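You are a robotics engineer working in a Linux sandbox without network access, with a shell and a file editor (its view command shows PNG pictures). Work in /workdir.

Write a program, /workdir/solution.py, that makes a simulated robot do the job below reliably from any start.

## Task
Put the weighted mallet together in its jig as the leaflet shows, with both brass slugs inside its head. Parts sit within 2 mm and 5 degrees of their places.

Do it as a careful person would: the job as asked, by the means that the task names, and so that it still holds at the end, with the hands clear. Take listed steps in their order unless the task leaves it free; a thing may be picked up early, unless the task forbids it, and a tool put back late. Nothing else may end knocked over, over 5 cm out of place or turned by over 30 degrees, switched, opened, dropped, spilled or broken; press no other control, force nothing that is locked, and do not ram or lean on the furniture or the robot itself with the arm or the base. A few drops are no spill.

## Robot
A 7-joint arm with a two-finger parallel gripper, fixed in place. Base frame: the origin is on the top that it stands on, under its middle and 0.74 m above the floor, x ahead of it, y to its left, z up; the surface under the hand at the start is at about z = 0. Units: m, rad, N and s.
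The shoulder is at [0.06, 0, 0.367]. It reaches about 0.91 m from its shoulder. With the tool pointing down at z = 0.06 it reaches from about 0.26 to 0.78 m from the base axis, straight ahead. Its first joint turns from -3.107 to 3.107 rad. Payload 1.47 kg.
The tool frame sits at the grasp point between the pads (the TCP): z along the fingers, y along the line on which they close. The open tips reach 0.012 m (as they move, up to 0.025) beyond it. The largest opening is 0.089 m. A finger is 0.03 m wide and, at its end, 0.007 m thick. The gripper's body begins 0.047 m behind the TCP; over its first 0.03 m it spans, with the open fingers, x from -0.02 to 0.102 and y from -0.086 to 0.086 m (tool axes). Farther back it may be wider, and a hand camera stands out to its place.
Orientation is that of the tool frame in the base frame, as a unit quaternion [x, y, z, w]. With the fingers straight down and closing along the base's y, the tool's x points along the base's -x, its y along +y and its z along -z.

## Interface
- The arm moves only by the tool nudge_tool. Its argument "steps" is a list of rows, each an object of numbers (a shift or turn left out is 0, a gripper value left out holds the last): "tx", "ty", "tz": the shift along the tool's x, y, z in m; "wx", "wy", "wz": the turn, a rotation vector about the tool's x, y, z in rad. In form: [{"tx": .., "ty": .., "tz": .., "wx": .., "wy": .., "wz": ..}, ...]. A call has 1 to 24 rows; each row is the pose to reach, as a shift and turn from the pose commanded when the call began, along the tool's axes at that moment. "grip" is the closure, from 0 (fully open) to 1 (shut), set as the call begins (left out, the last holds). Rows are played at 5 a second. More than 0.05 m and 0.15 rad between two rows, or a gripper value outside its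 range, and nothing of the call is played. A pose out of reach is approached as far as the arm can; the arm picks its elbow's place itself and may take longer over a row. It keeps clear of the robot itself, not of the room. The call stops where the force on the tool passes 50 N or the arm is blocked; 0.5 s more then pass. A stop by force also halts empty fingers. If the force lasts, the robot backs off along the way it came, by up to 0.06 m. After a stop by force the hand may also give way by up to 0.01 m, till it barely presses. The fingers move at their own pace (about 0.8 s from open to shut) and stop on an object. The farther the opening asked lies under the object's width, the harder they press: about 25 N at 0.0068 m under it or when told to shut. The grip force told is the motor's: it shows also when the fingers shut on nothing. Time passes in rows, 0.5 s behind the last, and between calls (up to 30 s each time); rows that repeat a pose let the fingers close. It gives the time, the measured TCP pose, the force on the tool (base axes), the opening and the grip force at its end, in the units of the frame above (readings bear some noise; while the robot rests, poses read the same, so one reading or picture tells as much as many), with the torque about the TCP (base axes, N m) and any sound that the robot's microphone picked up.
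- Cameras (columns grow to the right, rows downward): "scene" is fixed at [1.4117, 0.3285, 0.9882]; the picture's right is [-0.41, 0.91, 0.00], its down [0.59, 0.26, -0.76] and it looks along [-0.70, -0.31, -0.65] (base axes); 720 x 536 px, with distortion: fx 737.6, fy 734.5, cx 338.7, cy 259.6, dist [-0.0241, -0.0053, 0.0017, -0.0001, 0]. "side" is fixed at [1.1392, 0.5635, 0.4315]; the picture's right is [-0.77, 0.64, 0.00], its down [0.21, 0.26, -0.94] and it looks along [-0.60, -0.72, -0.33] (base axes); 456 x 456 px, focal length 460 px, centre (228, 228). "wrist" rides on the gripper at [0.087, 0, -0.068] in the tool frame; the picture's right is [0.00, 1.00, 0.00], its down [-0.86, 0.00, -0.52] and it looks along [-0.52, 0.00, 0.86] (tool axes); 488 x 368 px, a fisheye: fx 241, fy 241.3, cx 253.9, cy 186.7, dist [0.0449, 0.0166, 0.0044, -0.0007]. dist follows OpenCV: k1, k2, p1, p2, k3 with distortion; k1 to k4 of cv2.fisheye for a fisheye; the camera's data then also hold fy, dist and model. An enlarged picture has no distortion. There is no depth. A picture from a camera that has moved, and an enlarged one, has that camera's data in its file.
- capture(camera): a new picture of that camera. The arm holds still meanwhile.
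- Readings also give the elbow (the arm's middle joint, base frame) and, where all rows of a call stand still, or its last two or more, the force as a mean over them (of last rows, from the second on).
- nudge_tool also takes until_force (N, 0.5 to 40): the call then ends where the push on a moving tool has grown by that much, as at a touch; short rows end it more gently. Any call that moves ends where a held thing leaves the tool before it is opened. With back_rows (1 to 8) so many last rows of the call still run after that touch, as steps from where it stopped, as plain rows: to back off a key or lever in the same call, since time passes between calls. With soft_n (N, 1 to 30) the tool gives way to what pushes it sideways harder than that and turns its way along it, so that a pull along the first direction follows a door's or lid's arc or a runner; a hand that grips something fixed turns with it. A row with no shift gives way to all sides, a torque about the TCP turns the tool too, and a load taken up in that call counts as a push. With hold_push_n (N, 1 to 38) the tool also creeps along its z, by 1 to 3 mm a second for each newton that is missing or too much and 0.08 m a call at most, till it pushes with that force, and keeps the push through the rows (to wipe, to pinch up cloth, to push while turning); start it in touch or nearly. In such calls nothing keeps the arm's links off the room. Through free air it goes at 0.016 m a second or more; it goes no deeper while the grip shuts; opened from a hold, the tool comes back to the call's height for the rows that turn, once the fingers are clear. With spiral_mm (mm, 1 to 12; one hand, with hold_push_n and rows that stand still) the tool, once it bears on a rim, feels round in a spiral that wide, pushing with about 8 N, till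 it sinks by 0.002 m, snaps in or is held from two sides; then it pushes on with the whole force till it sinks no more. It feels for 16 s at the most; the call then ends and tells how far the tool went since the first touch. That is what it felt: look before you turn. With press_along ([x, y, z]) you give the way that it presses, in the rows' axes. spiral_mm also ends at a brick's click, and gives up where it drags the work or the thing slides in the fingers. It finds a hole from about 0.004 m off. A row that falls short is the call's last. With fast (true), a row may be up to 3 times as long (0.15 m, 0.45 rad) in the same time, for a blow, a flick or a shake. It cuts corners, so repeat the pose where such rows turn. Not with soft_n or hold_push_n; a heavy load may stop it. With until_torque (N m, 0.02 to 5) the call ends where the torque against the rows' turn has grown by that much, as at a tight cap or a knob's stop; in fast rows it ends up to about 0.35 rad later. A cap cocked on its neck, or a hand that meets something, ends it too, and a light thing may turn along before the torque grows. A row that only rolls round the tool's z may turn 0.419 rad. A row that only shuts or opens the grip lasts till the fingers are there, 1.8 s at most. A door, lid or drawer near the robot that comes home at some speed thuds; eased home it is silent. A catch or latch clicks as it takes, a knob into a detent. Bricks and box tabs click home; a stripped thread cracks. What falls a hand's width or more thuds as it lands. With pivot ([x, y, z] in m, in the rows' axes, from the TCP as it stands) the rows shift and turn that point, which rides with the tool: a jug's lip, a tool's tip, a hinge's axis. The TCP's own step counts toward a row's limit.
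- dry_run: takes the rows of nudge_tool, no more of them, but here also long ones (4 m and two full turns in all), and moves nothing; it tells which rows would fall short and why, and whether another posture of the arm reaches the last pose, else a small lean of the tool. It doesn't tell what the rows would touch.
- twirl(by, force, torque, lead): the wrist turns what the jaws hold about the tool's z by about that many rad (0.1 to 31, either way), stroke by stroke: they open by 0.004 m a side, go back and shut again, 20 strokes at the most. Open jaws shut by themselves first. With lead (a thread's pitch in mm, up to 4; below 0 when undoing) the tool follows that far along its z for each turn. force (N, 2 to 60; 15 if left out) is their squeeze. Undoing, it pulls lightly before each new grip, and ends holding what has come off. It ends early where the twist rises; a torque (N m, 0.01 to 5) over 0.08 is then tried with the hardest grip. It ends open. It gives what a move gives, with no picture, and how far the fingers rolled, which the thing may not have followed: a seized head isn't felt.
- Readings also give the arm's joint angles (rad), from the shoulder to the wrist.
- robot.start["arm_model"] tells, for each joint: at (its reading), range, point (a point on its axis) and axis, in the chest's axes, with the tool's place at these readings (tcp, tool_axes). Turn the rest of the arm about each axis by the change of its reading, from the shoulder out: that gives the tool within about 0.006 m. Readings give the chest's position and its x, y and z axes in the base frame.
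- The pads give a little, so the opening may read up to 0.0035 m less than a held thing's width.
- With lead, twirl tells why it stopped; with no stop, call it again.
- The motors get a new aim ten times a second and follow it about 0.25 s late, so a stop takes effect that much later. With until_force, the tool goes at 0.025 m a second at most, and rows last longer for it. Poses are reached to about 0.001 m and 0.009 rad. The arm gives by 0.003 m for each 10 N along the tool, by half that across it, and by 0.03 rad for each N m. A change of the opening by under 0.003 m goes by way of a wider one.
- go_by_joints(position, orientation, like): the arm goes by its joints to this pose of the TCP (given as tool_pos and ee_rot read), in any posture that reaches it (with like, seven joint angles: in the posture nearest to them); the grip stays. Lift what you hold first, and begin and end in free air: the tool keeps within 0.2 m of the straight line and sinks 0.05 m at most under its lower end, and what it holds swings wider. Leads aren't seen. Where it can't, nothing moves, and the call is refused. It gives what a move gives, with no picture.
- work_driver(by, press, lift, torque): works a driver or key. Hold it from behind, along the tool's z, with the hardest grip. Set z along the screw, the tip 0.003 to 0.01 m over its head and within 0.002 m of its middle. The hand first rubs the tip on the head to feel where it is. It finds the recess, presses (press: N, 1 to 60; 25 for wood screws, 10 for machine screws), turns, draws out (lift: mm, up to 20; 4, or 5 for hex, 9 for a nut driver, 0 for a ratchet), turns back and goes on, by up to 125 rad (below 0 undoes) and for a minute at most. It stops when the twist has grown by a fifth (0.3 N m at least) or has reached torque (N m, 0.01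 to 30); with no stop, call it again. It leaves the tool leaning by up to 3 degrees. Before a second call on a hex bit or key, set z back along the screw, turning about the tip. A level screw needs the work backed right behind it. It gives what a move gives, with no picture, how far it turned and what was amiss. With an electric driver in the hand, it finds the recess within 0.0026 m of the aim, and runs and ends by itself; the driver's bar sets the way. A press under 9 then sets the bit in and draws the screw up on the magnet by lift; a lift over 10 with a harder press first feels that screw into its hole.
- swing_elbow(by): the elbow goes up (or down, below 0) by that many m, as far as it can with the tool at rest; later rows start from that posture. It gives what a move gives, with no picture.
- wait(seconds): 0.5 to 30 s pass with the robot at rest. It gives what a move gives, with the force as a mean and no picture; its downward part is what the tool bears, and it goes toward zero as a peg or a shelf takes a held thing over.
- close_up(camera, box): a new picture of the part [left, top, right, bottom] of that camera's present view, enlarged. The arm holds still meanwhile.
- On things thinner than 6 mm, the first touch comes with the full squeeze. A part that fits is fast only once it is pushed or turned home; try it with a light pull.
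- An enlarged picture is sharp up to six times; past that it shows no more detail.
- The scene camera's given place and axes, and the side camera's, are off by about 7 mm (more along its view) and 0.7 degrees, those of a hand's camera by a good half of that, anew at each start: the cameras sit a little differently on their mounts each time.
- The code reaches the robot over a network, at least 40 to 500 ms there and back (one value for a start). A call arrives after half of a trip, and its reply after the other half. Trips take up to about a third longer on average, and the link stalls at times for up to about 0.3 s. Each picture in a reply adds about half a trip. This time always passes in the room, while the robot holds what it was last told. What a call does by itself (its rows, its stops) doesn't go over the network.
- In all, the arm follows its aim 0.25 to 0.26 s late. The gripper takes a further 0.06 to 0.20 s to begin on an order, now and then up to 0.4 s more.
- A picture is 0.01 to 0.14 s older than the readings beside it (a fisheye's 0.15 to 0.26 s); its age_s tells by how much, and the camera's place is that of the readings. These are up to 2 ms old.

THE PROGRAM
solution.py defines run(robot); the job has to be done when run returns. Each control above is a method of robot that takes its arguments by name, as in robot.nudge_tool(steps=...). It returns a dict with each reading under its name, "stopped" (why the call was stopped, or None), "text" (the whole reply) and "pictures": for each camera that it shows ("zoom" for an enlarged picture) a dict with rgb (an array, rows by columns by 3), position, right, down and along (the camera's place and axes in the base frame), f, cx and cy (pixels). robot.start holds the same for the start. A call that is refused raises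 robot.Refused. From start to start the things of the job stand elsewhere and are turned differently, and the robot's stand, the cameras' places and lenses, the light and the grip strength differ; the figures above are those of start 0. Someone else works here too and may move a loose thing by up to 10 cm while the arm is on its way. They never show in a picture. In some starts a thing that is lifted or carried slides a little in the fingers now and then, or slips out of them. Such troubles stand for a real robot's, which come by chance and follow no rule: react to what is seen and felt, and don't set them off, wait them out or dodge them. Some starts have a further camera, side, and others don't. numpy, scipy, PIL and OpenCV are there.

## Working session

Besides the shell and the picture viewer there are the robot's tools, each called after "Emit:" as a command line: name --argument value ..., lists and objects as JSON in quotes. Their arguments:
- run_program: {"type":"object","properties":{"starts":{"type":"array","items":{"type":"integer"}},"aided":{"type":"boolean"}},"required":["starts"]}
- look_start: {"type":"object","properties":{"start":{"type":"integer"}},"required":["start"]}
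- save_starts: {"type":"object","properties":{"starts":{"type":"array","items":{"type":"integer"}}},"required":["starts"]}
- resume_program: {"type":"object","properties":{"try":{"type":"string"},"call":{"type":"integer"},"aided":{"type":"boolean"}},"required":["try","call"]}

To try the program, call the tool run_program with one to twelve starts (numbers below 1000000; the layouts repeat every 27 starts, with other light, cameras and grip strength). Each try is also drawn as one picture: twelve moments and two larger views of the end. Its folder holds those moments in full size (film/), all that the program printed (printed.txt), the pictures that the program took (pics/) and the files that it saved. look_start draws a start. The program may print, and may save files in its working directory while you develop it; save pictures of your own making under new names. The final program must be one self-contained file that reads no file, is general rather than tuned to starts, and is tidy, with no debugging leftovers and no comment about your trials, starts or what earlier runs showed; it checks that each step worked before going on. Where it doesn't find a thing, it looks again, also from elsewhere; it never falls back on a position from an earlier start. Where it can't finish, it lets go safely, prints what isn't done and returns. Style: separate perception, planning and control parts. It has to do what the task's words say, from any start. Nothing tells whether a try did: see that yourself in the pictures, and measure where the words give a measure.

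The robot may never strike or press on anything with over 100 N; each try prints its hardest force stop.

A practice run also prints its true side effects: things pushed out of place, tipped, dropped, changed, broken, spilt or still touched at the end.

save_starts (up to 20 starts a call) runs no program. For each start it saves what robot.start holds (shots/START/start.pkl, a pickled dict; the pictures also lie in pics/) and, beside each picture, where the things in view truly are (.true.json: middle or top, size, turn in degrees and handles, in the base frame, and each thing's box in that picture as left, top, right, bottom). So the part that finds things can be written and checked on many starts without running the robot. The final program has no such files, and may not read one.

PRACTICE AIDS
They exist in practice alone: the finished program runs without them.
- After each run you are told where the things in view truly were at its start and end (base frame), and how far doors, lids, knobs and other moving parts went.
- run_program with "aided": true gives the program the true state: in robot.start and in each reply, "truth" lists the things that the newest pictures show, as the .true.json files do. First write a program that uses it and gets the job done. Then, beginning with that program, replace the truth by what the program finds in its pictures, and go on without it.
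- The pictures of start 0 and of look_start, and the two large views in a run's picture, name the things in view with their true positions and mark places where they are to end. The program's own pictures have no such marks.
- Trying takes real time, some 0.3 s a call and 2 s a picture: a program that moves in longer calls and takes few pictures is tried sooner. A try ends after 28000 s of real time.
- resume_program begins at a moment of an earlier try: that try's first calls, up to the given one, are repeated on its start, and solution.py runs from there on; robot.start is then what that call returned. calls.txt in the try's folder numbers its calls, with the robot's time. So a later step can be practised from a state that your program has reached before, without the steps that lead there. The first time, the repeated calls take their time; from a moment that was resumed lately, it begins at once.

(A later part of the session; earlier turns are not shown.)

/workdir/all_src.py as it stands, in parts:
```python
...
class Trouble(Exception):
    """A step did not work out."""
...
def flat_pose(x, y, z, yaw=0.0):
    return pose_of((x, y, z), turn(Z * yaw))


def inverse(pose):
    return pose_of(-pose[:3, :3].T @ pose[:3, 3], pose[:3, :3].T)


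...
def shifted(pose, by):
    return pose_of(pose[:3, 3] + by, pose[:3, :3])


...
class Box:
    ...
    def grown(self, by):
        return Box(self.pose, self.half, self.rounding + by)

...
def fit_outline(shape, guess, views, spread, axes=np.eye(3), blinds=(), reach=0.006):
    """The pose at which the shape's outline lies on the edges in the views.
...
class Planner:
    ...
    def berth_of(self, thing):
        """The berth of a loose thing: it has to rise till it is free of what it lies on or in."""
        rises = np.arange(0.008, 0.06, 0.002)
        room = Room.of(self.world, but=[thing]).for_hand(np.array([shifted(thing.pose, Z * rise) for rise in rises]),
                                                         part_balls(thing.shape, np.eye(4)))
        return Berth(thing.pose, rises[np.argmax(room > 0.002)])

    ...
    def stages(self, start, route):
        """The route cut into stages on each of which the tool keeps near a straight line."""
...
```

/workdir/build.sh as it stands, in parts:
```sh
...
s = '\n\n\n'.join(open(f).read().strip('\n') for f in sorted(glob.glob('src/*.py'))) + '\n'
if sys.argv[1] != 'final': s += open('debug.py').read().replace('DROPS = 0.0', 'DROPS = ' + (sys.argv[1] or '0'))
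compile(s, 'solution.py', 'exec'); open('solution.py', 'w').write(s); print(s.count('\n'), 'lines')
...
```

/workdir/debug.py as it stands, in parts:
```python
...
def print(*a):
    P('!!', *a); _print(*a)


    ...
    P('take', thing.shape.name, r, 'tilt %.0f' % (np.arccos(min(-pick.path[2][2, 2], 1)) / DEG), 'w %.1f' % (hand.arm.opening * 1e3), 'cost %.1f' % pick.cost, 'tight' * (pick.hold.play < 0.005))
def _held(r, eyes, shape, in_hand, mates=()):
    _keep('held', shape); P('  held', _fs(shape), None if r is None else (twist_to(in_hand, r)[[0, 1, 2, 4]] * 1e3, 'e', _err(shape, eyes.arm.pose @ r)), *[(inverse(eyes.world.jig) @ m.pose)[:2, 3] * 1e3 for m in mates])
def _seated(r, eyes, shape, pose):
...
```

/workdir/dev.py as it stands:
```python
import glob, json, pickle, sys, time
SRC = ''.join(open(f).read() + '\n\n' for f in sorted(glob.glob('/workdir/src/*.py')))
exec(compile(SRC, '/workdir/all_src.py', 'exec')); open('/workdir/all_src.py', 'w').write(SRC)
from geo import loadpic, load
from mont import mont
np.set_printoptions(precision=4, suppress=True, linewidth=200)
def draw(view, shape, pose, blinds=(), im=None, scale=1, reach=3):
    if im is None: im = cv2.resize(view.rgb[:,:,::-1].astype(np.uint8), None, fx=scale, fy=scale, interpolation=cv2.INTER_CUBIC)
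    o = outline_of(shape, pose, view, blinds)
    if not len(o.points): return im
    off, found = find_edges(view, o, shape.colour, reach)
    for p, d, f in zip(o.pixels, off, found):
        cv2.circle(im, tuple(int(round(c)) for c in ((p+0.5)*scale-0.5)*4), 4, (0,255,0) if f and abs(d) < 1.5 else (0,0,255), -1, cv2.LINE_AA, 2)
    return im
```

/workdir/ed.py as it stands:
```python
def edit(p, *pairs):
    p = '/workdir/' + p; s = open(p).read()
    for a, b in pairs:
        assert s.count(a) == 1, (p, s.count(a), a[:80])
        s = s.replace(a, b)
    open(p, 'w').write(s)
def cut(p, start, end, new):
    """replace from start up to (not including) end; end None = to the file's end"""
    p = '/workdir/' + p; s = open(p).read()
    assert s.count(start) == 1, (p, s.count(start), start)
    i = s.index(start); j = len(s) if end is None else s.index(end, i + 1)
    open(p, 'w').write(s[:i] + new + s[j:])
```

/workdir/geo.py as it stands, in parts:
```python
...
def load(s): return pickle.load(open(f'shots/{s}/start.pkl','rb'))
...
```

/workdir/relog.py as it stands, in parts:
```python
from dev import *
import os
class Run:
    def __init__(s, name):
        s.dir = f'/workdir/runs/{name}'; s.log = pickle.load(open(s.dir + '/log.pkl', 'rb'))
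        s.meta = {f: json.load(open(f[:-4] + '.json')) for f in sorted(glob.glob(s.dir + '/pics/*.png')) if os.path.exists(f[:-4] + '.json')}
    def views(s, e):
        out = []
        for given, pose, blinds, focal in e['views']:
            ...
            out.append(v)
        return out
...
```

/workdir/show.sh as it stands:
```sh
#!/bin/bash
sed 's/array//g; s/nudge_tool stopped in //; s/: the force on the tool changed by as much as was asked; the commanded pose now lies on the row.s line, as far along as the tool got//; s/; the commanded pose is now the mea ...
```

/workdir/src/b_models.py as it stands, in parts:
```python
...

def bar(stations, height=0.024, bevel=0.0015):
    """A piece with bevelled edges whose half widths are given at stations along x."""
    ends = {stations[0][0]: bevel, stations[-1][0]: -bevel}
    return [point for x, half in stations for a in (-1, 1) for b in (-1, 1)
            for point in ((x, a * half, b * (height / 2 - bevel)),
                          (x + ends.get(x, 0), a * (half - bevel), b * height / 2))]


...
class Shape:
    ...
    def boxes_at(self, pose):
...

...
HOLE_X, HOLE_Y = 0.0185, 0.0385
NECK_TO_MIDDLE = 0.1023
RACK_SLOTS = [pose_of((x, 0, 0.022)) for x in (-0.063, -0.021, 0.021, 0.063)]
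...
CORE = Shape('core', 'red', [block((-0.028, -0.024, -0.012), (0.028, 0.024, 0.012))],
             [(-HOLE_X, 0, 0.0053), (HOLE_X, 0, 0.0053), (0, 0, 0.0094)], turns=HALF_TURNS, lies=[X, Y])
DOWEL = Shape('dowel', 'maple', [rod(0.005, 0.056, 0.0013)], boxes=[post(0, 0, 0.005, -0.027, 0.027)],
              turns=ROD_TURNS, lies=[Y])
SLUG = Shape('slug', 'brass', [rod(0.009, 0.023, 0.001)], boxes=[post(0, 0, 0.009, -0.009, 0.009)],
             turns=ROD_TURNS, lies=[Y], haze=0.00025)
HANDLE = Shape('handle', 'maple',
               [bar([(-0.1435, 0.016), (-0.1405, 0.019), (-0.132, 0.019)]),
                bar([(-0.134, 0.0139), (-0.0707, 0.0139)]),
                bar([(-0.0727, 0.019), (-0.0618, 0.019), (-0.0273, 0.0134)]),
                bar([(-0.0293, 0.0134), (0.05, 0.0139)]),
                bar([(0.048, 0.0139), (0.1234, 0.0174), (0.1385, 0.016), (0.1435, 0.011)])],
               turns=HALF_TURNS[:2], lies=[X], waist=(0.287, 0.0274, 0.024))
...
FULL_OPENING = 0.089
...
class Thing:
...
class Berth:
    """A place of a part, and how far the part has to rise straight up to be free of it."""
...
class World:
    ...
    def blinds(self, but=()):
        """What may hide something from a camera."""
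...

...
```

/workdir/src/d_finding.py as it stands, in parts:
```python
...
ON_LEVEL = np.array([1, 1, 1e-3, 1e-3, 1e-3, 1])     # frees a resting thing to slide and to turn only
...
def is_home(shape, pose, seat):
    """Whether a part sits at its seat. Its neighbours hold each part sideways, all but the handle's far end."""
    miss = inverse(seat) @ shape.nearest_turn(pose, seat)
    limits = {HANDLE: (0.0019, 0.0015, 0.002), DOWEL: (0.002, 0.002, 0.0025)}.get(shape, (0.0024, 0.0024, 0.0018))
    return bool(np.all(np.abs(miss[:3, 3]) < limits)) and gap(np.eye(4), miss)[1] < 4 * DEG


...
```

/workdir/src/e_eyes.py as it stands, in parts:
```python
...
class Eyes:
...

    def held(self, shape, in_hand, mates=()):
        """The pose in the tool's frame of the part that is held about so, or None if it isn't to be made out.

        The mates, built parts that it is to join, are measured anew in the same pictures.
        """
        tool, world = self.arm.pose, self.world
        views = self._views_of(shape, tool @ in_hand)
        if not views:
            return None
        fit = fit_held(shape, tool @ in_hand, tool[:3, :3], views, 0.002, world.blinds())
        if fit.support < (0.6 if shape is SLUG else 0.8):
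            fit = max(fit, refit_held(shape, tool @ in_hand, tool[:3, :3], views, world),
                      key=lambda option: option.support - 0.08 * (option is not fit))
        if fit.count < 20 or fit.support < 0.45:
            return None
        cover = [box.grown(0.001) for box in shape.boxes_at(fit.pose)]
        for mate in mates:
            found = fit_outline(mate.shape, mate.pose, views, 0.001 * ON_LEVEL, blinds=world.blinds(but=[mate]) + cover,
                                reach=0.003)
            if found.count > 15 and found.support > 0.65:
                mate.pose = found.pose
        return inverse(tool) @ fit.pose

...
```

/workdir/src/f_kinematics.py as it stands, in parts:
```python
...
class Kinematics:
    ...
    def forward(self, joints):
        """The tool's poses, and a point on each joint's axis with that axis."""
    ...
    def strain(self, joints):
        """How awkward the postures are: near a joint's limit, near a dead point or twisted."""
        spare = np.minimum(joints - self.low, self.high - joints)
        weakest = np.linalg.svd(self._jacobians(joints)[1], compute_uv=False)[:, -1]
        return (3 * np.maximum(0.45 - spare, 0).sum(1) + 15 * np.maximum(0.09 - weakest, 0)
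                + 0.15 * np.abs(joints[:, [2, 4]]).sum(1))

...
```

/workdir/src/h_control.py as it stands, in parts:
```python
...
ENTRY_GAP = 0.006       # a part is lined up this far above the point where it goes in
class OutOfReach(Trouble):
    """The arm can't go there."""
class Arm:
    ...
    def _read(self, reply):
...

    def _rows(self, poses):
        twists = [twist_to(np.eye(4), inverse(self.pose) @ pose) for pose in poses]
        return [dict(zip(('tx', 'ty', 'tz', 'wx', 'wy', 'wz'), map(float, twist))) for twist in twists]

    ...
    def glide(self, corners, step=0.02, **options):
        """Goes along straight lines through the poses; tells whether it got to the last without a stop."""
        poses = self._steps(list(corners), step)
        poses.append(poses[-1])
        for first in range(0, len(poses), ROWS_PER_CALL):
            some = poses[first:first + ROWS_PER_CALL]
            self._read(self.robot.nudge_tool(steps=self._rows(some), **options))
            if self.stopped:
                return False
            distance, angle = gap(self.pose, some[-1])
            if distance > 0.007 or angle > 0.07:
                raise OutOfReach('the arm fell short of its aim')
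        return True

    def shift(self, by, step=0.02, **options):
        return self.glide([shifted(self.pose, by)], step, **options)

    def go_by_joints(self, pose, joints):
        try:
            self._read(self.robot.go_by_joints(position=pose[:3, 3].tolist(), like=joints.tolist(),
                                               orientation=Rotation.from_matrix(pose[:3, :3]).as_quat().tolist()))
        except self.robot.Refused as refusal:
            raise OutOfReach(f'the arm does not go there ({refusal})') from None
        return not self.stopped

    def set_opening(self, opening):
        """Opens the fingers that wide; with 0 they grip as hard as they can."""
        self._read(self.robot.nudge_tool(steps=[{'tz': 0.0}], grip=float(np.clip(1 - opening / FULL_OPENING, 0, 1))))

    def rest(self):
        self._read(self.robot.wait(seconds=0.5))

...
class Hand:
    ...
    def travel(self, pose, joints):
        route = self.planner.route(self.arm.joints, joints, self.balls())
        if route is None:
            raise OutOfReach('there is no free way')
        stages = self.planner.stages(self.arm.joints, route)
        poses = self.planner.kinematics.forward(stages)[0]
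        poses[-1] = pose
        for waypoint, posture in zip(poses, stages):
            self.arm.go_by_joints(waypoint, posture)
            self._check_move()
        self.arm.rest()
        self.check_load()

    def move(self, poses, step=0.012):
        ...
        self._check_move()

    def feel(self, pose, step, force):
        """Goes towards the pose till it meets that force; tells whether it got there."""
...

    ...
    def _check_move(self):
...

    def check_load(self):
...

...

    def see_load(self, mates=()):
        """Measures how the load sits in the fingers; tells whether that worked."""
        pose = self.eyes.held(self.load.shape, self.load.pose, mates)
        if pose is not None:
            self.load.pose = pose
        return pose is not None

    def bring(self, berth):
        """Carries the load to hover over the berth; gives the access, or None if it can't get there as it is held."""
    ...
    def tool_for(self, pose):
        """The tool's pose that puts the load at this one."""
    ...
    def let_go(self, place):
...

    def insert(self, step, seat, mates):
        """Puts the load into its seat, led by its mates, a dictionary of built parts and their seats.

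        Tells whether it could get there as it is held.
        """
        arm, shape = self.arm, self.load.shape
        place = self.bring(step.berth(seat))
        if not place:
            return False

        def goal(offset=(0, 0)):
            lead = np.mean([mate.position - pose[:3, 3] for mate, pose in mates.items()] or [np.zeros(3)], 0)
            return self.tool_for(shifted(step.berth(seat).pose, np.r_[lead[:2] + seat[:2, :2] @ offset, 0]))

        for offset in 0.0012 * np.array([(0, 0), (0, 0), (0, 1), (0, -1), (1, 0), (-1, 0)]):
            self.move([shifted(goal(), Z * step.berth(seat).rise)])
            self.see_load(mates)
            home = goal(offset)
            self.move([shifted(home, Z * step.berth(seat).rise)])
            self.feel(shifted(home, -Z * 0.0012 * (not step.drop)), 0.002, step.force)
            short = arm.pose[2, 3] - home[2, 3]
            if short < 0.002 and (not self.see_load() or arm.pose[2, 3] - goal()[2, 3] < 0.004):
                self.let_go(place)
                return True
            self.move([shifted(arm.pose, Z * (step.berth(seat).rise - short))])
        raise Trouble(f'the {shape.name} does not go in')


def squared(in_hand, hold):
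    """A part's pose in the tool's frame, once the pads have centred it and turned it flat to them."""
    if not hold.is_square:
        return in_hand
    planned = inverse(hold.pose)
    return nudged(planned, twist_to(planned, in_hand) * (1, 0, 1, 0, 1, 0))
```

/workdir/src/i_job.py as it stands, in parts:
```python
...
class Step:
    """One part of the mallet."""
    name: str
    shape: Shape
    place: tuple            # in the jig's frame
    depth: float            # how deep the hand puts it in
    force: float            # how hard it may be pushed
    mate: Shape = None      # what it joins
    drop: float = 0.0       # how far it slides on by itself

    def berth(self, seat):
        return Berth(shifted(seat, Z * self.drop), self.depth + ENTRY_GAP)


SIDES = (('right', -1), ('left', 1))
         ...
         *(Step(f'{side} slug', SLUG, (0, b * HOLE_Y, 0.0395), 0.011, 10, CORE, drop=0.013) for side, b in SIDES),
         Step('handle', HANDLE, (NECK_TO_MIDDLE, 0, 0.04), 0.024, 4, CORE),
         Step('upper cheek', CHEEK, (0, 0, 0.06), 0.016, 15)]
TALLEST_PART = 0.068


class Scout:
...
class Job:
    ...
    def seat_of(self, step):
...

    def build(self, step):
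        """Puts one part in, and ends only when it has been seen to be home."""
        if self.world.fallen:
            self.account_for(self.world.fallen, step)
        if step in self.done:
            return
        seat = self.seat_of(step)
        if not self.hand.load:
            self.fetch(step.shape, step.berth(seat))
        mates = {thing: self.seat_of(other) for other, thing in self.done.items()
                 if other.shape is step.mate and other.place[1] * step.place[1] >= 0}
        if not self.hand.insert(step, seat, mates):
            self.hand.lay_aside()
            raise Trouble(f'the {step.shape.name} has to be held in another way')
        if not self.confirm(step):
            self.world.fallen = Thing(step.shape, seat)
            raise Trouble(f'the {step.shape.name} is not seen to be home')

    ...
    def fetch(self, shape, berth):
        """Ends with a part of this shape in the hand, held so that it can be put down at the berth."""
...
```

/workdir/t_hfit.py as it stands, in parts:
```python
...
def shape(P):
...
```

```bash
cd /workdir && python3 - <<'E'
from ed import *
edit('src/b_models.py',
 ("NECK_TO_MIDDLE = 0.1023", "NECK_TO_MIDDLE = 0.1016"),
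 ("def bar(stations, height=0.024, bevel=0.0015):", "def bar(stations, height=0.024, bevel=0.0013):"),
 ("""               [bar([(-0.1435, 0.016), (-0.1405, 0.019), (-0.132, 0.019)]),
                bar([(-0.134, 0.0139), (-0.0707, 0.0139)]),
                bar([(-0.0727, 0.019), (-0.0618, 0.019), (-0.0273, 0.0134)]),
                bar([(-0.0293, 0.0134), (0.05, 0.0139)]),
                bar([(0.048, 0.0139), (0.1234, 0.0174), (0.1385, 0.016), (0.1435, 0.011)])],""",
  """               [bar([(-0.1435, 0.0163), (-0.1404, 0.0188), (-0.132, 0.0188)]),
                bar([(-0.136, 0.0137), (-0.0673, 0.0137)]),
                bar([(-0.0713, 0.0187), (-0.0617, 0.0187), (-0.0267, 0.0133)]),
                bar([(-0.0287, 0.0133), (0.0475, 0.0138)]),
                bar([(0.0455, 0.0138), (0.1235, 0.0173), (0.1384, 0.0158), (0.1435, 0.0109)])],"""))
edit('src/d_finding.py',
 ("""    limits = {HANDLE: (0.0019, 0.0015, 0.002), DOWEL: (0.002, 0.002, 0.0025)}.get(shape, (0.0024, 0.0024, 0.0018))
    return bool(np.all(np.abs(miss[:3, 3]) < limits)) and gap(np.eye(4), miss)[1] < 4 * DEG""",
  """    aside, high = {HANDLE: (0.0016, 0.002), DOWEL: (0.0025, 0.0025)}.get(shape, (0.003, 0.0018))
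    return np.hypot(*miss[:2, 3]) < aside and abs(miss[2, 3]) < high and gap(np.eye(4), miss)[1] < 4 * DEG"""))
edit('src/e_eyes.py',
 ("""    def held(self, shape, in_hand, mates=()):
        \"\"\"The pose in the tool's frame of the part that is held about so, or None if it isn't to be made out.

        The mates, built parts that it is to join, are measured anew in the same pictures.
        \"\"\"""", """    def held(self, shape, in_hand):
        \"\"\"The pose in the tool's frame of the part that is held about so, or None if it isn't to be made out.\"\"\""""),
 ("(0.6 if shape is SLUG else 0.8)", "(0.6 if shape is SLUG else 0.72)"),
 ("""        if fit.count < 20 or fit.support < 0.45:
            return None
        cover = [box.grown(0.001) for box in shape.boxes_at(fit.pose)]
        for mate in mates:
            found = fit_outline(mate.shape, mate.pose, views, 0.001 * ON_LEVEL, blinds=world.blinds(but=[mate]) + cover,
                                reach=0.003)
            if found.count > 15 and found.support > 0.65:
                mate.pose = found.pose
        return inverse(tool) @ fit.pose""", """        return inverse(tool) @ fit.pose if fit.count >= 20 and fit.support > 0.45 else None"""))
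edit('src/f_kinematics.py',
 ("""near a dead point or twisted.\"\"\"""", """near a dead point, twisted or bent back.\"\"\""""),
 ("""                + 0.15 * np.abs(joints[:, [2, 4]]).sum(1))""", """                + 0.15 * np.abs(joints[:, [2, 4]]).sum(1) + 1.0 * (joints[:, 5] < 0))"""))
edit('src/h_control.py',
 ("""        stages = self.planner.stages(self.arm.joints, route)
        poses = self.planner.kinematics.forward(stages)[0]
        poses[-1] = pose
        for waypoint, posture in zip(poses, stages):
            self.arm.go_by_joints(waypoint, posture)
            self._check_move()
        self.arm.rest()
        self.check_load()
""", """        for posture in self.planner.stages(self.arm.joints, route)[:-1]:
            self._go(posture)
        self._go(joints, pose)
        self.arm.rest()
        self.check_load()

    def _go(self, joints, pose=None, halvings=3):
        \"\"\"Goes one stage; if the robot refuses it, in two halves.\"\"\"
        try:
            self.arm.go_by_joints(self.planner.kinematics.forward(joints)[0][0] if pose is None else pose, joints)
        except OutOfReach:
            if not halvings:
                raise
            self._go((self.arm.joints + joints) / 2, None, halvings - 1)
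            self._go(joints, pose, halvings - 1)
        self._check_move()
"""),
 ("""    def see_load(self, mates=()):""", """    def see_load(self):"""),
 ("self.eyes.held(self.load.shape, self.load.pose, mates)", "self.eyes.held(self.load.shape, self.load.pose)"),
 ("""            self._read(self.robot.nudge_tool(steps=self._rows(some), **options))
""", """            self._call('nudge_tool', steps=self._rows(some), **options)
"""),
 ("""    def _rows(self, poses):""", """    def _call(self, control, **arguments):
        try:
            self._read(getattr(self.robot, control)(**arguments))
        except self.robot.Refused as refusal:
            raise OutOfReach(f'the robot refused a move ({refusal})') from None

    def _rows(self, poses):"""),
 ("""        try:
            self._read(self.robot.go_by_joints(position=pose[:3, 3].tolist(), like=joints.tolist(),
                                               orientation=Rotation.from_matrix(pose[:3, :3]).as_quat().tolist()))
        except self.robot.Refused as refusal:
            raise OutOfReach(f'the arm does not go there ({refusal})') from None
        return not self.stopped
""", """        self._call('go_by_joints', position=pose[:3, 3].tolist(), like=joints.tolist(),
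                   orientation=Rotation.from_matrix(pose[:3, :3]).as_quat().tolist())
"""),
 ("""        self._read(self.robot.nudge_tool(steps=[{'tz': 0.0}], grip=float(np.clip(1 - opening / FULL_OPENING, 0, 1))))""",
  """        self._call('nudge_tool', steps=[{'tz': 0.0}], grip=float(np.clip(1 - opening / FULL_OPENING, 0, 1)))"""),
 ("""        self._read(self.robot.wait(seconds=0.5))""", """        self._call('wait', seconds=0.5)"""),
 ("""    def shift(self, by, step=0.02, **options):
        return self.glide([shifted(self.pose, by)], step, **options)

""", ""))
cut('src/h_control.py', "    def insert(self, step, seat, mates):", "def squared(", '''    def insert(self, step, berth):
        """Puts the load into its berth in the jig; tells whether it could get there as it is held."""
        arm, place = self.arm, self.bring(berth)
        if not place:
            return False
        for offset in 0.0012 * np.array([(0, 0), (0, 0), (0, 1), (0, -1), (1, 0), (-1, 0)]):
            self.move([self.tool_for(shifted(berth.pose, Z * berth.rise))])
            self.see_load()
            home = self.tool_for(berth.pose @ flat_pose(*offset, 0))
            self.move([shifted(home, Z * berth.rise)])
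            self.feel(shifted(home, -Z * 0.0012 * (not step.drop)), 0.002, step.force)
            short = arm.pose[2, 3] - home[2, 3]
            if short < 0.002 and (not self.see_load() or arm.pose[2, 3] - self.tool_for(berth.pose)[2, 3] < 0.004):
                if step.has_room:
                    self.feel(self.tool_for(berth.pose), 0.002, step.force)
                self.let_go(place)
                return True
            self.move([shifted(arm.pose, Z * (berth.rise - short))])
        raise Trouble(f'the {step.shape.name} does not go in')


''')
edit('src/i_job.py',
 ("""    drop: float = 0.0       # how far it slides on by itself
""", """    drop: float = 0.0       # how far it slides on by itself
    has_room: bool = False  # its seat doesn't centre it
"""),
 ("0.024, 4, CORE),", "0.024, 4, has_room=True),"),
 ("""        seat = self.seat_of(step)
        if not self.hand.load:
            self.fetch(step.shape, step.berth(seat))
        mates = {thing: self.seat_of(other) for other, thing in self.done.items()
                 if other.shape is step.mate and other.place[1] * step.place[1] >= 0}
        if not self.hand.insert(step, seat, mates):
""", """        berth = self.berth_of(step)
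        if not self.hand.load:
            self.fetch(step.shape, berth)
        if not self.hand.insert(step, berth):
"""),
 ("self.world.fallen = Thing(step.shape, seat)", "self.world.fallen = Thing(step.shape, self.seat_of(step))"),
 ("""    def berth(self, seat):
        return Berth(shifted(seat, Z * self.drop), self.depth + ENTRY_GAP)

""", ""),
 ("""    def build(self, step):""", """    def berth_of(self, step):
        \"\"\"Where the hand lets go of a part: at its seat, moved by as much as its mate was seen to be.\"\"\"
        leads = [thing.position - self.seat_of(other)[:3, 3] for other, thing in self.done.items()
                 if other.shape is step.mate and other.place[1] * step.place[1] >= 0]
        lead = np.clip(sum(leads, np.zeros(3)), -MATE_PLAY, MATE_PLAY) * (1, 1, 0)
        return Berth(shifted(self.seat_of(step), lead + Z * step.drop), step.depth + ENTRY_GAP)

    def build(self, step):"""),
 ("TALLEST_PART = 0.068\n", "TALLEST_PART = 0.068\nMATE_PLAY = 0.0007\n"))
edit('debug.py',
 ("def _held(r, eyes, shape, in_hand, mates=()):", "def _held(r, eyes, shape, in_hand):"),
 (", *[(inverse(eyes.world.jig) @ m.pose)[:2, 3] * 1e3 for m in mates])", ")"))
E
sed -n 1,25p src/i_job.py; ./build.sh 0
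cat > sum.sh <<'E'
#!/bin/bash
# short summary of runs: sum.sh 016
for d in $(ls -d runs/$1_start* | sort -t t -k3 -n); do n=$(basename $d); echo "== $n  stops $(grep -c '   stop' $d/dbg.txt) helds $(grep -c '  held' $d/dbg.txt) None $(grep -c 'held.*None' $d/dbg.txt) refused $(grep -c REFUSED $d/dbg.txt) $(grep 'end real' $d/dbg.txt)"; ./show.sh $n ${2:-140} | grep -E '!!|CRASH|DROP|detour|fallen|seated handle' | grep -v 'put together' | head -${3:-12}; done
E
chmod +x sum.sh
```

```text
# =============================================================================
# The job
# =============================================================================

@dataclass(eq=False)
class Step:
    """One part of the mallet."""
    name: str
    shape: Shape
    place: tuple            # in the jig's frame
    depth: float            # how deep the hand puts it in
    force: float            # how hard it may be pushed
    mate: Shape = None      # what it joins
    drop: float = 0.0       # how far it slides on by itself
    has_room: bool = False  # its seat doesn't centre it


SIDES = (('right', -1), ('left', 1))
STEPS = [Step('lower cheek', CHEEK, (0, 0, 0.02), 0.008, 10),
         *(Step(f'{end} {side} dowel', DOWEL, (a * HOLE_X, b * HOLE_Y, 0.04), 0.016, 14, CHEEK)
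           for side, b in SIDES for end, a in (('front', -1), ('rear', 1))),
         *(Step(f'{side} core', CORE, (0, b * HOLE_Y, 0.04), 0.04, 12, CHEEK) for side, b in SIDES),
         *(Step(f'{side} slug', SLUG, (0, b * HOLE_Y, 0.0395), 0.011, 10, CORE, drop=0.013) for side, b in SIDES),
         Step('handle', HANDLE, (NECK_TO_MIDDLE, 0, 0.04), 0.024, 4, has_room=True),
         Step('upper cheek', CHEEK, (0, 0, 0.06), 0.016, 15)]
2472 lines
```

Emit:
run_program --starts '[0,3,4,5,7,8,9,11]' --aided true

```text
start 0: the program ran to its end; ended at 566 s after 444 calls; force stops 0; side effects: none; picture: runs/016_start0/film.png
truly, at the start (base frame, m): mallet cheek middle [0.536, -0.022, 0.008], turned 62.0 degrees; mallet cheek middle [0.807, -0.136, 0.008], turned 98.0 degrees; mallet core middle [0.736, 0.088, 0.012], turned -143.0 degrees; brass slug middle [0.176, 0.063, 0.012], turned 96.0 degrees; mallet core middle [0.563, -0.31, 0.012], turned -51.0 degrees; brass slug middle [0.302, -0.272, 0.012], turned 56.0 degrees; maple dowel middle [0.172, -0.246, 0.033], turned -180.0 degrees; maple dowel middle [0.13, -0.246, 0.033], turned -180.0 degrees; maple dowel middle [0.088, -0.246, 0.033], turned -180.0 degrees; maple dowel middle [0.046, -0.247, 0.033], turned -180.0 degrees; mallet handle middle [0.789, -0.349, 0.012], turned 140.0 degrees; mallet leaflet middle [0.424, -0.49, 0.133], turned -178.0 degrees
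truly, at the end (base frame, m): mallet cheek middle [0.52, -0.175, 0.02], turned 0.0 degrees; mallet cheek middle [0.521, -0.174, 0.06], turned 180.0 degrees; mallet core middle [0.52, -0.213, 0.04], turned 180.0 degrees; brass slug middle [0.52, -0.214, 0.04], turned -125.0 degrees; mallet core middle [0.52, -0.136, 0.04], turned 0.0 degrees; brass slug middle [0.52, -0.136, 0.04], turned -34.0 degrees; maple dowel middle [0.539, -0.136, 0.04], turned 101.0 degrees; maple dowel middle [0.502, -0.136, 0.04], turned 124.0 degrees; maple dowel middle [0.539, -0.213, 0.04], turned 124.0 degrees; maple dowel middle [0.502, -0.213, 0.04], turned 124.0 degrees; mallet handle middle [0.419, -0.175, 0.04], turned -180.0 degrees; mallet leaflet middle [0.424, -0.49, 0.133], turned -178.0 degrees
left slug: the arm fell short of its aim
left slug: the slug does not go in
left slug: the slug does not go in
left slug: the slug is not seen to be home
The mallet is put together.

start 3: the program ran to its end; ended at 462 s after 364 calls; force stops 0; side effects: none; picture: runs/016_start3/film.png
truly, at the start (base frame, m): mallet cheek middle [0.521, -0.232, 0.008], turned 143.0 degrees; mallet cheek middle [0.736, -0.133, 0.008], turned 126.0 degrees; mallet core middle [0.597, -0.346, 0.012], turned -12.0 degrees; brass slug middle [0.164, -0.001, 0.012], turned 23.0 degrees; mallet core middle [0.601, -0.069, 0.012], turned 143.0 degrees; brass slug middle [0.239, 0.099, 0.012], turned 137.0 degrees; maple dowel middle [0.28, 0.187, 0.033], turned 102.0 degrees; maple dowel middle [0.271, 0.228, 0.033], turned 102.0 degrees; maple dowel middle [0.262, 0.269, 0.033], turned 102.0 degrees; maple dowel middle [0.253, 0.31, 0.033], turned 102.0 degrees;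 mallet handle middle [0.721, -0.434, 0.012], turned 52.0 degrees; mallet leaflet middle [0.335, -0.345, 0.133], turned 132.0 degrees
truly, at the end (base frame, m): mallet cheek middle [0.456, -0.138, 0.02], turned 135.0 degrees; mallet cheek middle [0.456, -0.138, 0.06], turned 135.0 degrees; mallet core middle [0.429, -0.165, 0.04], turned -45.0 degrees; brass slug middle [0.484, -0.11, 0.04], turned -3.0 degrees; mallet core middle [0.484, -0.11, 0.04], turned 135.0 degrees; brass slug middle [0.429, -0.165, 0.04], turned 56.0 degrees; maple dowel middle [0.497, -0.124, 0.04], turned 35.0 degrees; maple dowel middle [0.471, -0.097, 0.04], turned 33.0 degrees; maple dowel middle [0.442, -0.178, 0.04], turned 32.0 degrees; maple dowel middle [0.416, -0.152, 0.04], turned 33.0 degrees; mallet handle middle [0.384, -0.067, 0.04], turned 135.0 degrees; mallet leaflet middle [0.335, -0.345, 0.133], turned 132.0 degrees
left slug: the slug is not seen to be home
The mallet is put together.

start 4: the program ran to its end; ended at 578 s after 453 calls; force stops 0; side effects: none; picture: runs/016_start4/film.png
truly, at the start (base frame, m): mallet cheek middle [0.262, -0.207, 0.008], turned 40.0 degrees; mallet cheek middle [0.573, -0.321, 0.008], turned 26.0 degrees; mallet core middle [0.791, -0.358, 0.012], turned -10.0 degrees; brass slug middle [0.395, 0.143, 0.012], turned -28.0 degrees; mallet core middle [0.678, -0.148, 0.012], turned 57.0 degrees; brass slug middle [0.23, 0.022, 0.012], turned 30.0 degrees; maple dowel middle [0.246, 0.095, 0.033], turned 139.0 degrees; maple dowel middle [0.214, 0.123, 0.033], turned 139.0 degrees; maple dowel middle [0.182, 0.151, 0.033], turned 139.0 degrees; maple dowel middle [0.151, 0.178, 0.033], turned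 139.0 degrees; mallet handle middle [0.561, -0.499, 0.012], turned 135.0 degrees; dowel rack middle [0.198, 0.137, 0.011], turned 139.0 degrees
truly, at the end (base frame, m): mallet cheek middle [0.457, -0.209, 0.06], turned 135.0 degrees; mallet cheek middle [0.457, -0.208, 0.02], turned -45.0 degrees; mallet core middle [0.429, -0.236, 0.04], turned 135.0 degrees; brass slug middle [0.429, -0.235, 0.04], turned -85.0 degrees; mallet core middle [0.484, -0.181, 0.04], turned 135.0 degrees; brass slug middle [0.484, -0.181, 0.04], turned -12.0 degrees; maple dowel middle [0.497, -0.194, 0.04], turned 101.0 degrees; maple dowel middle [0.471, -0.168, 0.04], turned 124.0 degrees; maple dowel middle [0.442, -0.249, 0.04], turned 124.0 degrees; maple dowel middle [0.416, -0.222, 0.04], turned 146.0 degrees; mallet handle middle [0.384, -0.136, 0.04], turned 135.0 degrees
lower cheek: the cheek has left the fingers
right slug: the slug does not go in
right slug: the slug is not seen to be home
The mallet is put together.

start 5: the program ran to its end; ended at 421 s after 341 calls; force stops 0; side effects: none; picture: runs/016_start5/film.png
truly, at the start (base frame, m): mallet cheek middle [0.534, 0.365, 0.008], turned 71.0 degrees; mallet cheek middle [0.643, 0.235, 0.008], turned 165.0 degrees; mallet core middle [0.674, 0.371, 0.012], turned 150.0 degrees; brass slug middle [0.046, 0.275, 0.012], turned -167.0 degrees; mallet core middle [0.739, 0.03, 0.012], turned 138.0 degrees; brass slug middle [0.121, 0.307, 0.012], turned -66.0 degrees; maple dowel middle [0.212, 0.415, 0.033], turned 180.0 degrees; maple dowel middle [0.17, 0.415, 0.033], turned 180.0 degrees; maple dowel middle [0.128, 0.415, 0.033], turned 180.0 degrees; maple dowel middle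 [0.086, 0.415, 0.033], turned 180.0 degrees; mallet handle middle [0.683, 0.118, 0.012], turned 176.0 degrees; mallet leaflet middle [0.381, -0.076, 0.133], turned -169.0 degrees
truly, at the end (base frame, m): mallet cheek middle [0.42, 0.225, 0.02], turned 0.0 degrees; mallet cheek middle [0.42, 0.224, 0.06], turned 180.0 degrees; mallet core middle [0.421, 0.264, 0.04], turned 0.0 degrees; brass slug middle [0.42, 0.186, 0.04], turned 99.0 degrees; mallet core middle [0.42, 0.186, 0.04], turned 180.0 degrees; brass slug middle [0.421, 0.264, 0.04], turned -111.0 degrees; maple dowel middle [0.439, 0.264, 0.04], turned 147.0 degrees; maple dowel middle [0.402, 0.264, 0.04], turned 124.0 degrees; maple dowel middle [0.439, 0.186, 0.04], turned 124.0 degrees; maple dowel middle [0.402, 0.186, 0.04], turned 124.0 degrees; mallet handle middle [0.319, 0.226, 0.04], turned -180.0 degrees; mallet leaflet middle [0.381, -0.076, 0.133], turned -169.0 degrees
left slug: the slug is not seen to be home
The mallet is put together.

start 7: the program ran to its end; ended at 433 s after 333 calls; force stops 0; side effects: none; picture: runs/016_start7/film.png
truly, at the start (base frame, m): mallet cheek middle [0.636, -0.329, 0.008], turned 35.0 degrees; mallet cheek middle [0.557, -0.444, 0.008], turned -178.0 degrees; mallet core middle [0.635, -0.532, 0.012], turned 124.0 degrees; brass slug middle [0.149, -0.118, 0.012], turned -174.0 degrees; mallet core middle [0.375, -0.596, 0.012], turned -120.0 degrees; brass slug middle [0.237, -0.37, 0.012], turned -48.0 degrees; maple dowel middle [0.287, 0.07, 0.033], turned 117.0 degrees; maple dowel middle [0.267, 0.107, 0.033], turned 117.0 degrees; maple dowel middle [0.248, 0.144, 0.033], turned 117.0 degrees; maple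 dowel middle [0.229, 0.182, 0.033], turned 117.0 degrees; mallet handle middle [0.465, -0.53, 0.012], turned 132.0 degrees; dowel rack middle [0.258, 0.126, 0.011], turned 117.0 degrees
truly, at the end (base frame, m): mallet cheek middle [0.385, -0.279, 0.06], turned 135.0 degrees; mallet cheek middle [0.385, -0.279, 0.02], turned 135.0 degrees; mallet core middle [0.358, -0.306, 0.04], turned -45.0 degrees; brass slug middle [0.358, -0.306, 0.04], turned 163.0 degrees; mallet core middle [0.412, -0.252, 0.04], turned -46.0 degrees; brass slug middle [0.413, -0.252, 0.04], turned -34.0 degrees; maple dowel middle [0.425, -0.265, 0.04], turned -173.0 degrees; maple dowel middle [0.399, -0.239, 0.04], turned 123.0 degrees; maple dowel middle [0.371, -0.319, 0.04], turned 103.0 degrees; maple dowel middle [0.345, -0.293, 0.04], turned 92.0 degrees; mallet handle middle [0.312, -0.207, 0.04], turned 135.0 degrees
The mallet is put together.

start 8: the program ran to its end; ended at 765 s after 587 calls; force stops 0; side effects: none; picture: runs/016_start8/film.png
truly, at the start (base frame, m): mallet cheek middle [0.412, 0.393, 0.008], turned 32.0 degrees; mallet cheek middle [0.577, 0.385, 0.008], turned -126.0 degrees; mallet core middle [0.652, 0.477, 0.012], turned -6.0 degrees; brass slug middle [0.26, 0.143, 0.012], turned -34.0 degrees; mallet core middle [0.779, 0.366, 0.012], turned -165.0 degrees; brass slug middle [0.147, 0.082, 0.012], turned -167.0 degrees; maple dowel middle [0.297, -0.127, 0.033], turned -144.0 degrees; maple dowel middle [0.263, -0.151, 0.033], turned -144.0 degrees; maple dowel middle [0.229, -0.176, 0.033], turned -144.0 degrees; maple dowel middle [0.195, -0.2, 0.033], turned -144.0 degrees; mallet handle middle [0.685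, 0.133, 0.012], turned 38.0 degrees
truly, at the end (base frame, m): mallet cheek middle [0.412, 0.393, 0.008], turned 32.0 degrees; mallet cheek middle [0.508, 0.182, 0.025], turned -114.0 degrees; mallet core middle [0.652, 0.477, 0.012], turned -6.0 degrees; brass slug middle [0.26, 0.143, 0.012], turned -34.0 degrees; mallet core middle [0.779, 0.366, 0.012], turned -165.0 degrees; brass slug middle [0.147, 0.082, 0.012], turned -167.0 degrees; maple dowel middle [0.48, 0.215, 0.04], turned -148.0 degrees; maple dowel middle [0.381, 0.28, 0.028], turned -147.0 degrees; maple dowel middle [0.229, -0.176, 0.033], turned -145.0 degrees; maple dowel middle [0.195, -0.2, 0.033], turned -145.0 degrees; mallet handle middle [0.685, 0.133, 0.012], turned 38.0 degrees; mallet leaflet middle [0.694, -0.11, 0.133], turned -133.0 degrees; dowel rack middle [0.246, -0.164, 0.011], turned -145.0 degrees
lower cheek: the cheek has left the fingers
front right dowel: the dowel does not go in
rear right dowel: the dowel does not go in
rear right dowel: the dowel does not go in
rear right dowel: the dowel does not go in
rear right dowel: the dowel does not go in
rear right dowel: the dowel does not go in
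rear right dowel: the dowel does not go in
rear right dowel: the dowel does not go in
rear right dowel: the dowel does not go in
rear right dowel: the dowel does not go in
rear right dowel: the dowel does not go in
Stopped: gave up on the rear right dowel.
Not done: rear right dowel, front left dowel, rear left dowel, right core, left core, right slug, left slug, handle, upper cheek.

start 9: the program ran to its end; ended at 953 s after 585 calls; force stops 0; side effects: none; picture: runs/016_start9/film.png
truly, at the start (base frame, m): mallet cheek middle [0.321, 0.306, 0.008], turned -117.0 degrees; mallet cheek middle [0.564, 0.294, 0.008], turned -170.0 degrees; mallet core middle [0.653, 0.132, 0.012], turned -178.0 degrees; brass slug middle [0.213, -0.001, 0.012], turned -75.0 degrees; mallet core middle [0.872, 0.105, 0.012], turned 65.0 degrees; brass slug middle [-0.101, 0.224, 0.012], turned -109.0 degrees; maple dowel middle [0.121, 0.266, 0.033], turned 146.0 degrees; maple dowel middle [0.086, 0.289, 0.033], turned 146.0 degrees; maple dowel middle [0.052, 0.313, 0.033], turned 146.0 degrees; maple dowel middle [0.017, 0.336, 0.033], turned 146.0 degrees; mallet handle middle [0.655, 0.025, 0.012], turned 177.0 degrees; dowel rack middle [0.069, 0.301, 0.011], turned 146.0 degrees
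truly, at the end (base frame, m): mallet cheek middle [0.42, 0.125, 0.06], turned 180.0 degrees; mallet cheek middle [0.42, 0.125, 0.02], turned 180.0 degrees; mallet core middle [0.421, 0.164, 0.04], turned -180.0 degrees; mallet core middle [0.421, 0.086, 0.04], turned 0.0 degrees; brass slug middle [0.421, 0.086, 0.04], turned -180.0 degrees; maple dowel middle [0.439, 0.163, 0.04], turned 147.0 degrees; maple dowel middle [0.402, 0.163, 0.04], turned 124.0 degrees; maple dowel middle [0.439, 0.086, 0.04], turned 57.0 degrees; maple dowel middle [0.402, 0.087, 0.04], turned 57.0 degrees; mallet handle middle [0.319, 0.124, 0.04], turned -179.0 degrees; mallet leaflet middle [0.392, -0.146, 0.133], turned -176.0 degrees
right slug: the slug does not go in
right slug: the slug is not seen to be home
right slug: the slug is not to be seen
left slug: the slug is not seen to be home
The mallet is put together.

start 11: the program ran to its end; ended at 521 s after 407 calls; force stops 0; side effects: none; picture: runs/016_start11/film.png
truly, at the start (base frame, m): mallet cheek middle [0.21, -0.107, 0.008], turned 96.0 degrees; mallet cheek middle [0.21, 0.09, 0.008], turned 67.0 degrees; mallet core middle [0.422, 0.219, 0.012], turned -80.0 degrees; brass slug middle [0.668, -0.249, 0.012], turned -108.0 degrees; mallet core middle [0.209, 0.271, 0.012], turned -44.0 degrees; brass slug middle [0.458, -0.425, 0.012], turned 104.0 degrees; maple dowel middle [0.676, -0.316, 0.033], turned -33.0 degrees; maple dowel middle [0.711, -0.339, 0.033], turned -33.0 degrees; maple dowel middle [0.747, -0.362, 0.033], turned -33.0 degrees; maple dowel middle [0.782, -0.384, 0.033], turned -33.0 degrees; mallet handle middle [0.446, 0.019, 0.012], turned -45.0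 degrees; mallet leaflet middle [0.659, 0.016, 0.133], turned -42.0 degrees
truly, at the end (base frame, m): mallet cheek middle [0.393, -0.074, 0.02], turned 135.0 degrees; mallet cheek middle [0.393, -0.073, 0.06], turned 134.0 degrees; mallet core middle [0.365, -0.101, 0.04], turned 135.0 degrees; brass slug middle [0.365, -0.101, 0.04], turned -124.0 degrees; mallet core middle [0.42, -0.046, 0.04], turned -45.0 degrees; brass slug middle [0.42, -0.046, 0.04], turned 144.0 degrees; maple dowel middle [0.352, -0.088, 0.04], turned 123.0 degrees; maple dowel middle [0.378, -0.114, 0.04], turned 123.0 degrees; maple dowel middle [0.407, -0.033, 0.04], turned -169.0 degrees; maple dowel middle [0.433, -0.06, 0.04], turned 168.0 degrees; mallet handle middle [0.465, -0.145, 0.04], turned -45.0 degrees; mallet leaflet middle [0.659, 0.016, 0.133], turned -42.0 degrees
lower cheek: the cheek has left the fingers
solution.py:2425: RuntimeWarning: invalid value encountered in arccos
  P('  fallen', shape.name, r is not None, 'sup %.2f n %d' % (f.support, f.count), 'jig', (inverse(w.jig) @ f.pose)[:3, 3] * 1e3, 'tilt %.0f' % (np.arccos(abs(f.pose[2, 2])) / DEG), 'e', _err(shape, f.pose), 'true tilt', t.get('tilt'), 'cpu %.1f' % _S['cpu'])
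upper cheek: the cheek is not seen to be home
The mallet is put together.
```

```bash
cd /workdir; ./sum.sh 016 150 8; echo; ./show.sh 016_start8 150 | sed -n '/take cheek/,/take dowel/p' | head -30
```

```text
== 016_start0  stops 12 helds 55 None 1 refused 0 [444 566s] end real 721 cpu 59
260 345s !! left slug: the arm fell short of its aim
297 391s !! left slug: the slug does not go in
332 435s !! left slug: the slug does not go in
355 462s !! left slug: the slug is not seen to be home
413 527s seated handle True sup 1.00 n 260 -0. -0.1 -0.1 0. 0.4 3.7
== 016_start3  stops 4 helds 36 None 0 refused 0 [364 462s] end real 526 cpu 60
270 345s !! left slug: the slug is not seen to be home
278 353s detour handle True cpu 2
334 429s seated handle True sup 1.00 n 259 0.3 -0.2 -0.3 -0.1 -0. -2.5
== 016_start4  stops 11 helds 51 None 1 refused 0 [453 578s] end real 721 cpu 99
53 73s !! lower cheek: the cheek has left the fingers
78 96s fallen cheek True sup 0.96 n 399 jig -87.7 -8.1 18.6 tilt 12 e -0.3 0.8 0.6 true tilt 11 cpu 2.9
328 443s !! right slug: the slug does not go in
361 480s !! right slug: the slug is not seen to be home
423 548s seated handle True sup 0.98 n 266 0.2 0.6 -0.1 0.8 0.9 -1. 
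== 016_start5  stops 2 helds 35 None 0 refused 0 [341 420s] end real 493 cpu 44
262 334s !! left slug: the slug is not seen to be home
311 386s seated handle True sup 1.00 n 259 -0.1 0.5 -0.3 -0.2 0.4 1.5
== 016_start7  stops 2 helds 33 None 0 refused 0 [333 433s] end real 501 cpu 48
303 398s seated handle True sup 0.99 n 266 -1.4 0.5 -0.2 1. 1.2 1.3
== 016_start8  stops 72 helds 90 None 0 refused 0 [587 764s] end real 769 cpu 58
72 104s !! lower cheek: the cheek has left the fingers
98 133s fallen cheek True sup 0.84 n 406 jig -69.4 -1.7 18.3 tilt 23 e -1. 0. 0.3 true tilt 23 cpu 3.2
175 244s !! front right dowel: the dowel does not go in
260 363s !! rear right dowel: the dowel does not go in
295 405s !! rear right dowel: the dowel does not go in
330 448s !! rear right dowel: the dowel does not go in
365 491s !! rear right dowel: the dowel does not go in
400 534s !! rear right dowel: the dowel does not go in
== 016_start9  stops 3 helds 41 None 1 refused 0 [585 952s] end real 877 cpu 118
279 451s !! right slug: the slug does not go in
292 467s !! right slug: the slug is not seen to be home
323 511s fallen slug False sup 0.00 n 0 jig -385.9 121.7 9. tilt 0 e 385.4 -159.5 -31. true tilt 0 cpu 0.3
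327 516s fallen slug False sup 0.00 n 0 jig -385.9 121.7 9. tilt 0 e 385.4 -159.5 -31. true tilt 0 cpu 0.2
339 534s fallen slug False sup 0.00 n 0 jig -329.8 137.9 9. tilt 0 e 329.3 -175.7 -31. true tilt 0 cpu 0.2
343 539s fallen slug False sup 0.00 n 0 jig -329.8 137.9 9. tilt 0 e 329.3 -175.7 -31. true tilt 0 cpu 0.1
391 618s fallen slug False sup 0.00 n 0 jig -178.7 -324. 9. tilt 0 e 178.4 286.3 -31. true tilt 0 cpu 0.3
395 624s fallen slug False sup 0.00 n 0 jig -178.7 -324. 9. tilt 0 e 178.4 286.3 -31. true tilt 0 cpu 0.2
== 016_start11  stops 2 helds 35 None 0 refused 0 [407 521s] end real 632 cpu 80
63 84s !! lower cheek: the cheek has left the fingers
81 102s fallen cheek True sup 0.89 n 294 jig -99.2 -144.1 8. tilt 0 e -0.6 -0.8 0. true tilt 0 cpu 3.9
312 404s fallen slug True sup 0.94 n 176 jig 294.4 -201. 11.5 tilt nan e 0.3 0.6 -0.5 true tilt 0 cpu 2.9
371 475s seated handle True sup 0.94 n 254 0.4 0.8 -0.1 0.2 0.1 -3.8
399 515s !! upper cheek: the cheek is not seen to be home

71 102s take cheek True tilt 0 w 56.1 cost 0.3 
72 104s stop go_by_joints the held thing left the tool F 0.2 -0.4 -0.1
72 104s !! lower cheek: the cheek has left the fingers
77 107s seated cheek False sup 0.00 n 230 0. 0. 0. 0. 0. 0.
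82 113s seated cheek False sup 0.00 n 303 0. 0. 0. 0. 0. 0.
86 117s scan wrist cpu 0.9 +handle0.685 0.134 e-0.4 0.6 -0. 
86 117s suspects wrist cheek 0.536 0.221
98 133s fallen cheek True sup 0.84 n 406 jig -69.4 -1.7 18.3 tilt 23 e -1. 0. 0.3 true tilt 23 cpu 3.2
102 143s scan wrist cpu 0.2 +cheek0.539 0.224 e-1. 0. 0.3
103 143s measure True sup 0.89 n 405 e -0.7 0.2 0.3
109 156s take cheek True tilt 23 w 55.9 cost 0.3 
113 159s held sup 0.88 n 419 -0. -0.5 0.2 -15.2 e 0.1 1. -0.5
117 162s held sup 0.83 n 419 0.4 -0.1 -0. 0.2 e -0.3 0.2 -0.3
121 167s held sup 0.96 n 360 -0.2 0.3 0.1 -1.2 e 0.1 0.7 -0.1
121 167s release at 0. 0. 19.9 F 0.6 0.6 4.3
125 172s seated cheek True sup 0.93 n 405 0. 0.2 -0.2 -1.6 2. 2.9
131 181s measure True sup 1.00 n 77 e -0.2 0.6 0. 
137 193s take dowel True tilt 10 w 9.9 cost 0.8 
```

```bash
cd /workdir && ./show.sh 016_start8 150 | sed -n '/^137 193s/,/^230/p' | head -48; python3 -c "
from relog import *
r=Run('016_start8')
for e in r.log:
    if e['n'] in range(120,230): print(e['tag'], e['n'], [(t['centre'], t['yaw'], t['tilt']) for t in e['truth'] if 'cheek' in t['name'] and t['centre'][2]>.015])
" | head -30
```

```text
137 193s take dowel True tilt 10 w 9.9 cost 0.8 
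141 198s held sup 0.88 n 59 0.6 0.5 2.4 -92.4 e -0.4 -0.1 -2.9
144 201s held sup 0.82 n 83 0.6 0.2 -1. -3.9 e 0.3 -0.2 -1.3
147 204s held sup 0.87 n 55 0.5 -0.4 -0.8 -14. e 0.4 -0.8 -1.1
152 211s refit sup 0.81
152 211s held sup 0.73 n 73 1.6 0.4 -7.5 -100.8 e 1.2 -3.2 6.6
154 217s stop row 10 F 0.3 -0.3 1.9
157 219s held sup 0.94 n 47 -0.4 -0.7 -0.6 -10.7 e 0.8 -1.4 7.2
159 224s stop row 10 F 0.9 -0.6 2.5
162 226s held sup 0.95 n 44 -0.2 0.1 -0.2 -20. e 0.7 -2.1 7.3
164 230s stop row 9 F 0.6 -1.0 2.3
167 233s held sup 0.88 n 74 0.1 1. -0. -3.2 e 0.6 -2.1 7.4
169 237s stop row 10 F 0.1 -0.8 1.7
172 239s held sup 0.96 n 45 -0.3 -1.1 0.3 -8.8 e 1. -1.1 6.9
174 243s stop row 6 F 0.5 -0.6 3.3
175 244s !! front right dowel: the dowel does not go in
179 249s held sup 0.87 n 47 -0.6 -0.1 0.7 -24.1 e 1.8 -1. 6.3
182 252s held sup 0.86 n 51 -0.3 -0.3 -0.2 -3.3 e 2. -0.9 6.4
184 257s stop row 13 F -0.3 0.5 1.8
187 259s held sup 0.80 n 45 -1.5 0.2 -1.3 -101.1 e 0.9 0. 8.3
189 264s stop row 12 F 0.0 0.9 0.1
192 267s held sup 0.89 n 44 0.6 0.3 -1.6 -73.4 e 1. -0.1 9.3
194 271s stop row 12 F -0.4 0.1 0.9
197 274s held sup 0.94 n 49 -0.2 -0.4 2.1 53.8 e 1.3 -0.6 7. 
199 279s stop row 12 F 1.8 -1.5 0.6
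202 281s held sup 1.00 n 52 0.2 0.3 2.8 174. e 0.5 -1. 3.9
204 285s stop row 6 F 0.1 0.3 0.7
207 288s held sup 0.98 n 48 -2. 0. 1.6 -32. e -0.1 0.2 2.3
210 293s held sup 0.95 n 22 -0.4 -0. 0.1 -4.5 e 0.3 0.4 1.6
210 293s release at -19.8 -37.8 41.6 F 0.3 -1.8 7.4
213 297s seated dowel True sup 1.00 n 70 1. 0.3 0.9 0.6 -0.9 -0. 
219 306s measure True sup 1.00 n 77 e -0.2 0.2 0. 
225 317s take dowel True tilt 10 w 9.7 cost 1.0 
229 323s held sup 0.94 n 53 0.7 0.1 -1.1 -10.7 e 0.5 0.3 0.5
232 327s held sup 0.98 n 57 -0.1 -0.3 0.5 3.4 e 0.5 0.2 0.5
234 331s stop row 7 F -0.4 -0.2 0.5
237 333s held sup 0.98 n 58 0.2 -0. -0.2 -1.3 e 0.4 0.5 0.6
239 337s stop row 7 F -0.3 -0.4 1.2
242 339s held sup 1.00 n 52 -0.8 0.2 0.2 -5.8 e 0.2 0.4 0.5
244 343s stop row 7 F 0.3 0.0 1.8
247 346s held sup 0.96 n 56 0.2 -0.2 -0.7 -9.6 e 0.3 0.2 0.5
249 349s stop row 7 F 0.7 -0.3 0.4
252 352s held sup 0.98 n 52 0.1 0.1 -0.2 -3. e 0.1 -0.3 0.9
254 355s stop row 7 F -0.2 0.2 0.3
257 358s held sup 1.00 n 49 -0.4 0.2 -0.1 -27.8 e -0.2 -0.4 1. 
259 362s stop row 7 F -0.6 -0.5 1.7
260 363s !! rear right dowel: the dowel does not go in
264 367s held sup 1.00 n 53 0. -0.2 -0.3 3.5 e 0.3 0.3 0.9
held 121 [([0.491, 0.173, 0.02], -135.0, 0)]
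seated 125 [([0.491, 0.173, 0.02], -135.0, 0)]
measure 131 [([0.491, 0.173, 0.02], -135.0, 0)]
held 141 [([0.491, 0.173, 0.02], -135.0, 0)]
held 144 [([0.491, 0.173, 0.02], -135.0, 0)]
held 147 [([0.491, 0.173, 0.02], -135.0, 0)]
held 152 [([0.493, 0.173, 0.04], -135.0, 2)]
held 157 [([0.493, 0.171, 0.036], -135.0, 7)]
held 162 [([0.492, 0.172, 0.035], -135.0, 6)]
held 167 [([0.491, 0.173, 0.034], -137.0, 6)]
held 172 [([0.491, 0.172, 0.034], -138.0, 6)]
held 179 [([0.506, 0.183, 0.079], -112.0, 3)]
held 182 [([0.505, 0.18, 0.034], -114.0, 5)]
held 187 [([0.504, 0.181, 0.04], -116.0, 5)]
held 192 [([0.505, 0.18, 0.039], -116.0, 5)]
held 197 [([0.506, 0.18, 0.025], -115.0, 4)]
held 202 [([0.507, 0.179, 0.025], -115.0, 4)]
held 207 [([0.506, 0.179, 0.025], -114.0, 4)]
held 210 [([0.506, 0.181, 0.025], -115.0, 4)]
seated 213 [([0.506, 0.181, 0.025], -115.0, 4)]
measure 219 [([0.506, 0.181, 0.025], -115.0, 4)]
held 229 [([0.506, 0.181, 0.025], -115.0, 4)]
```

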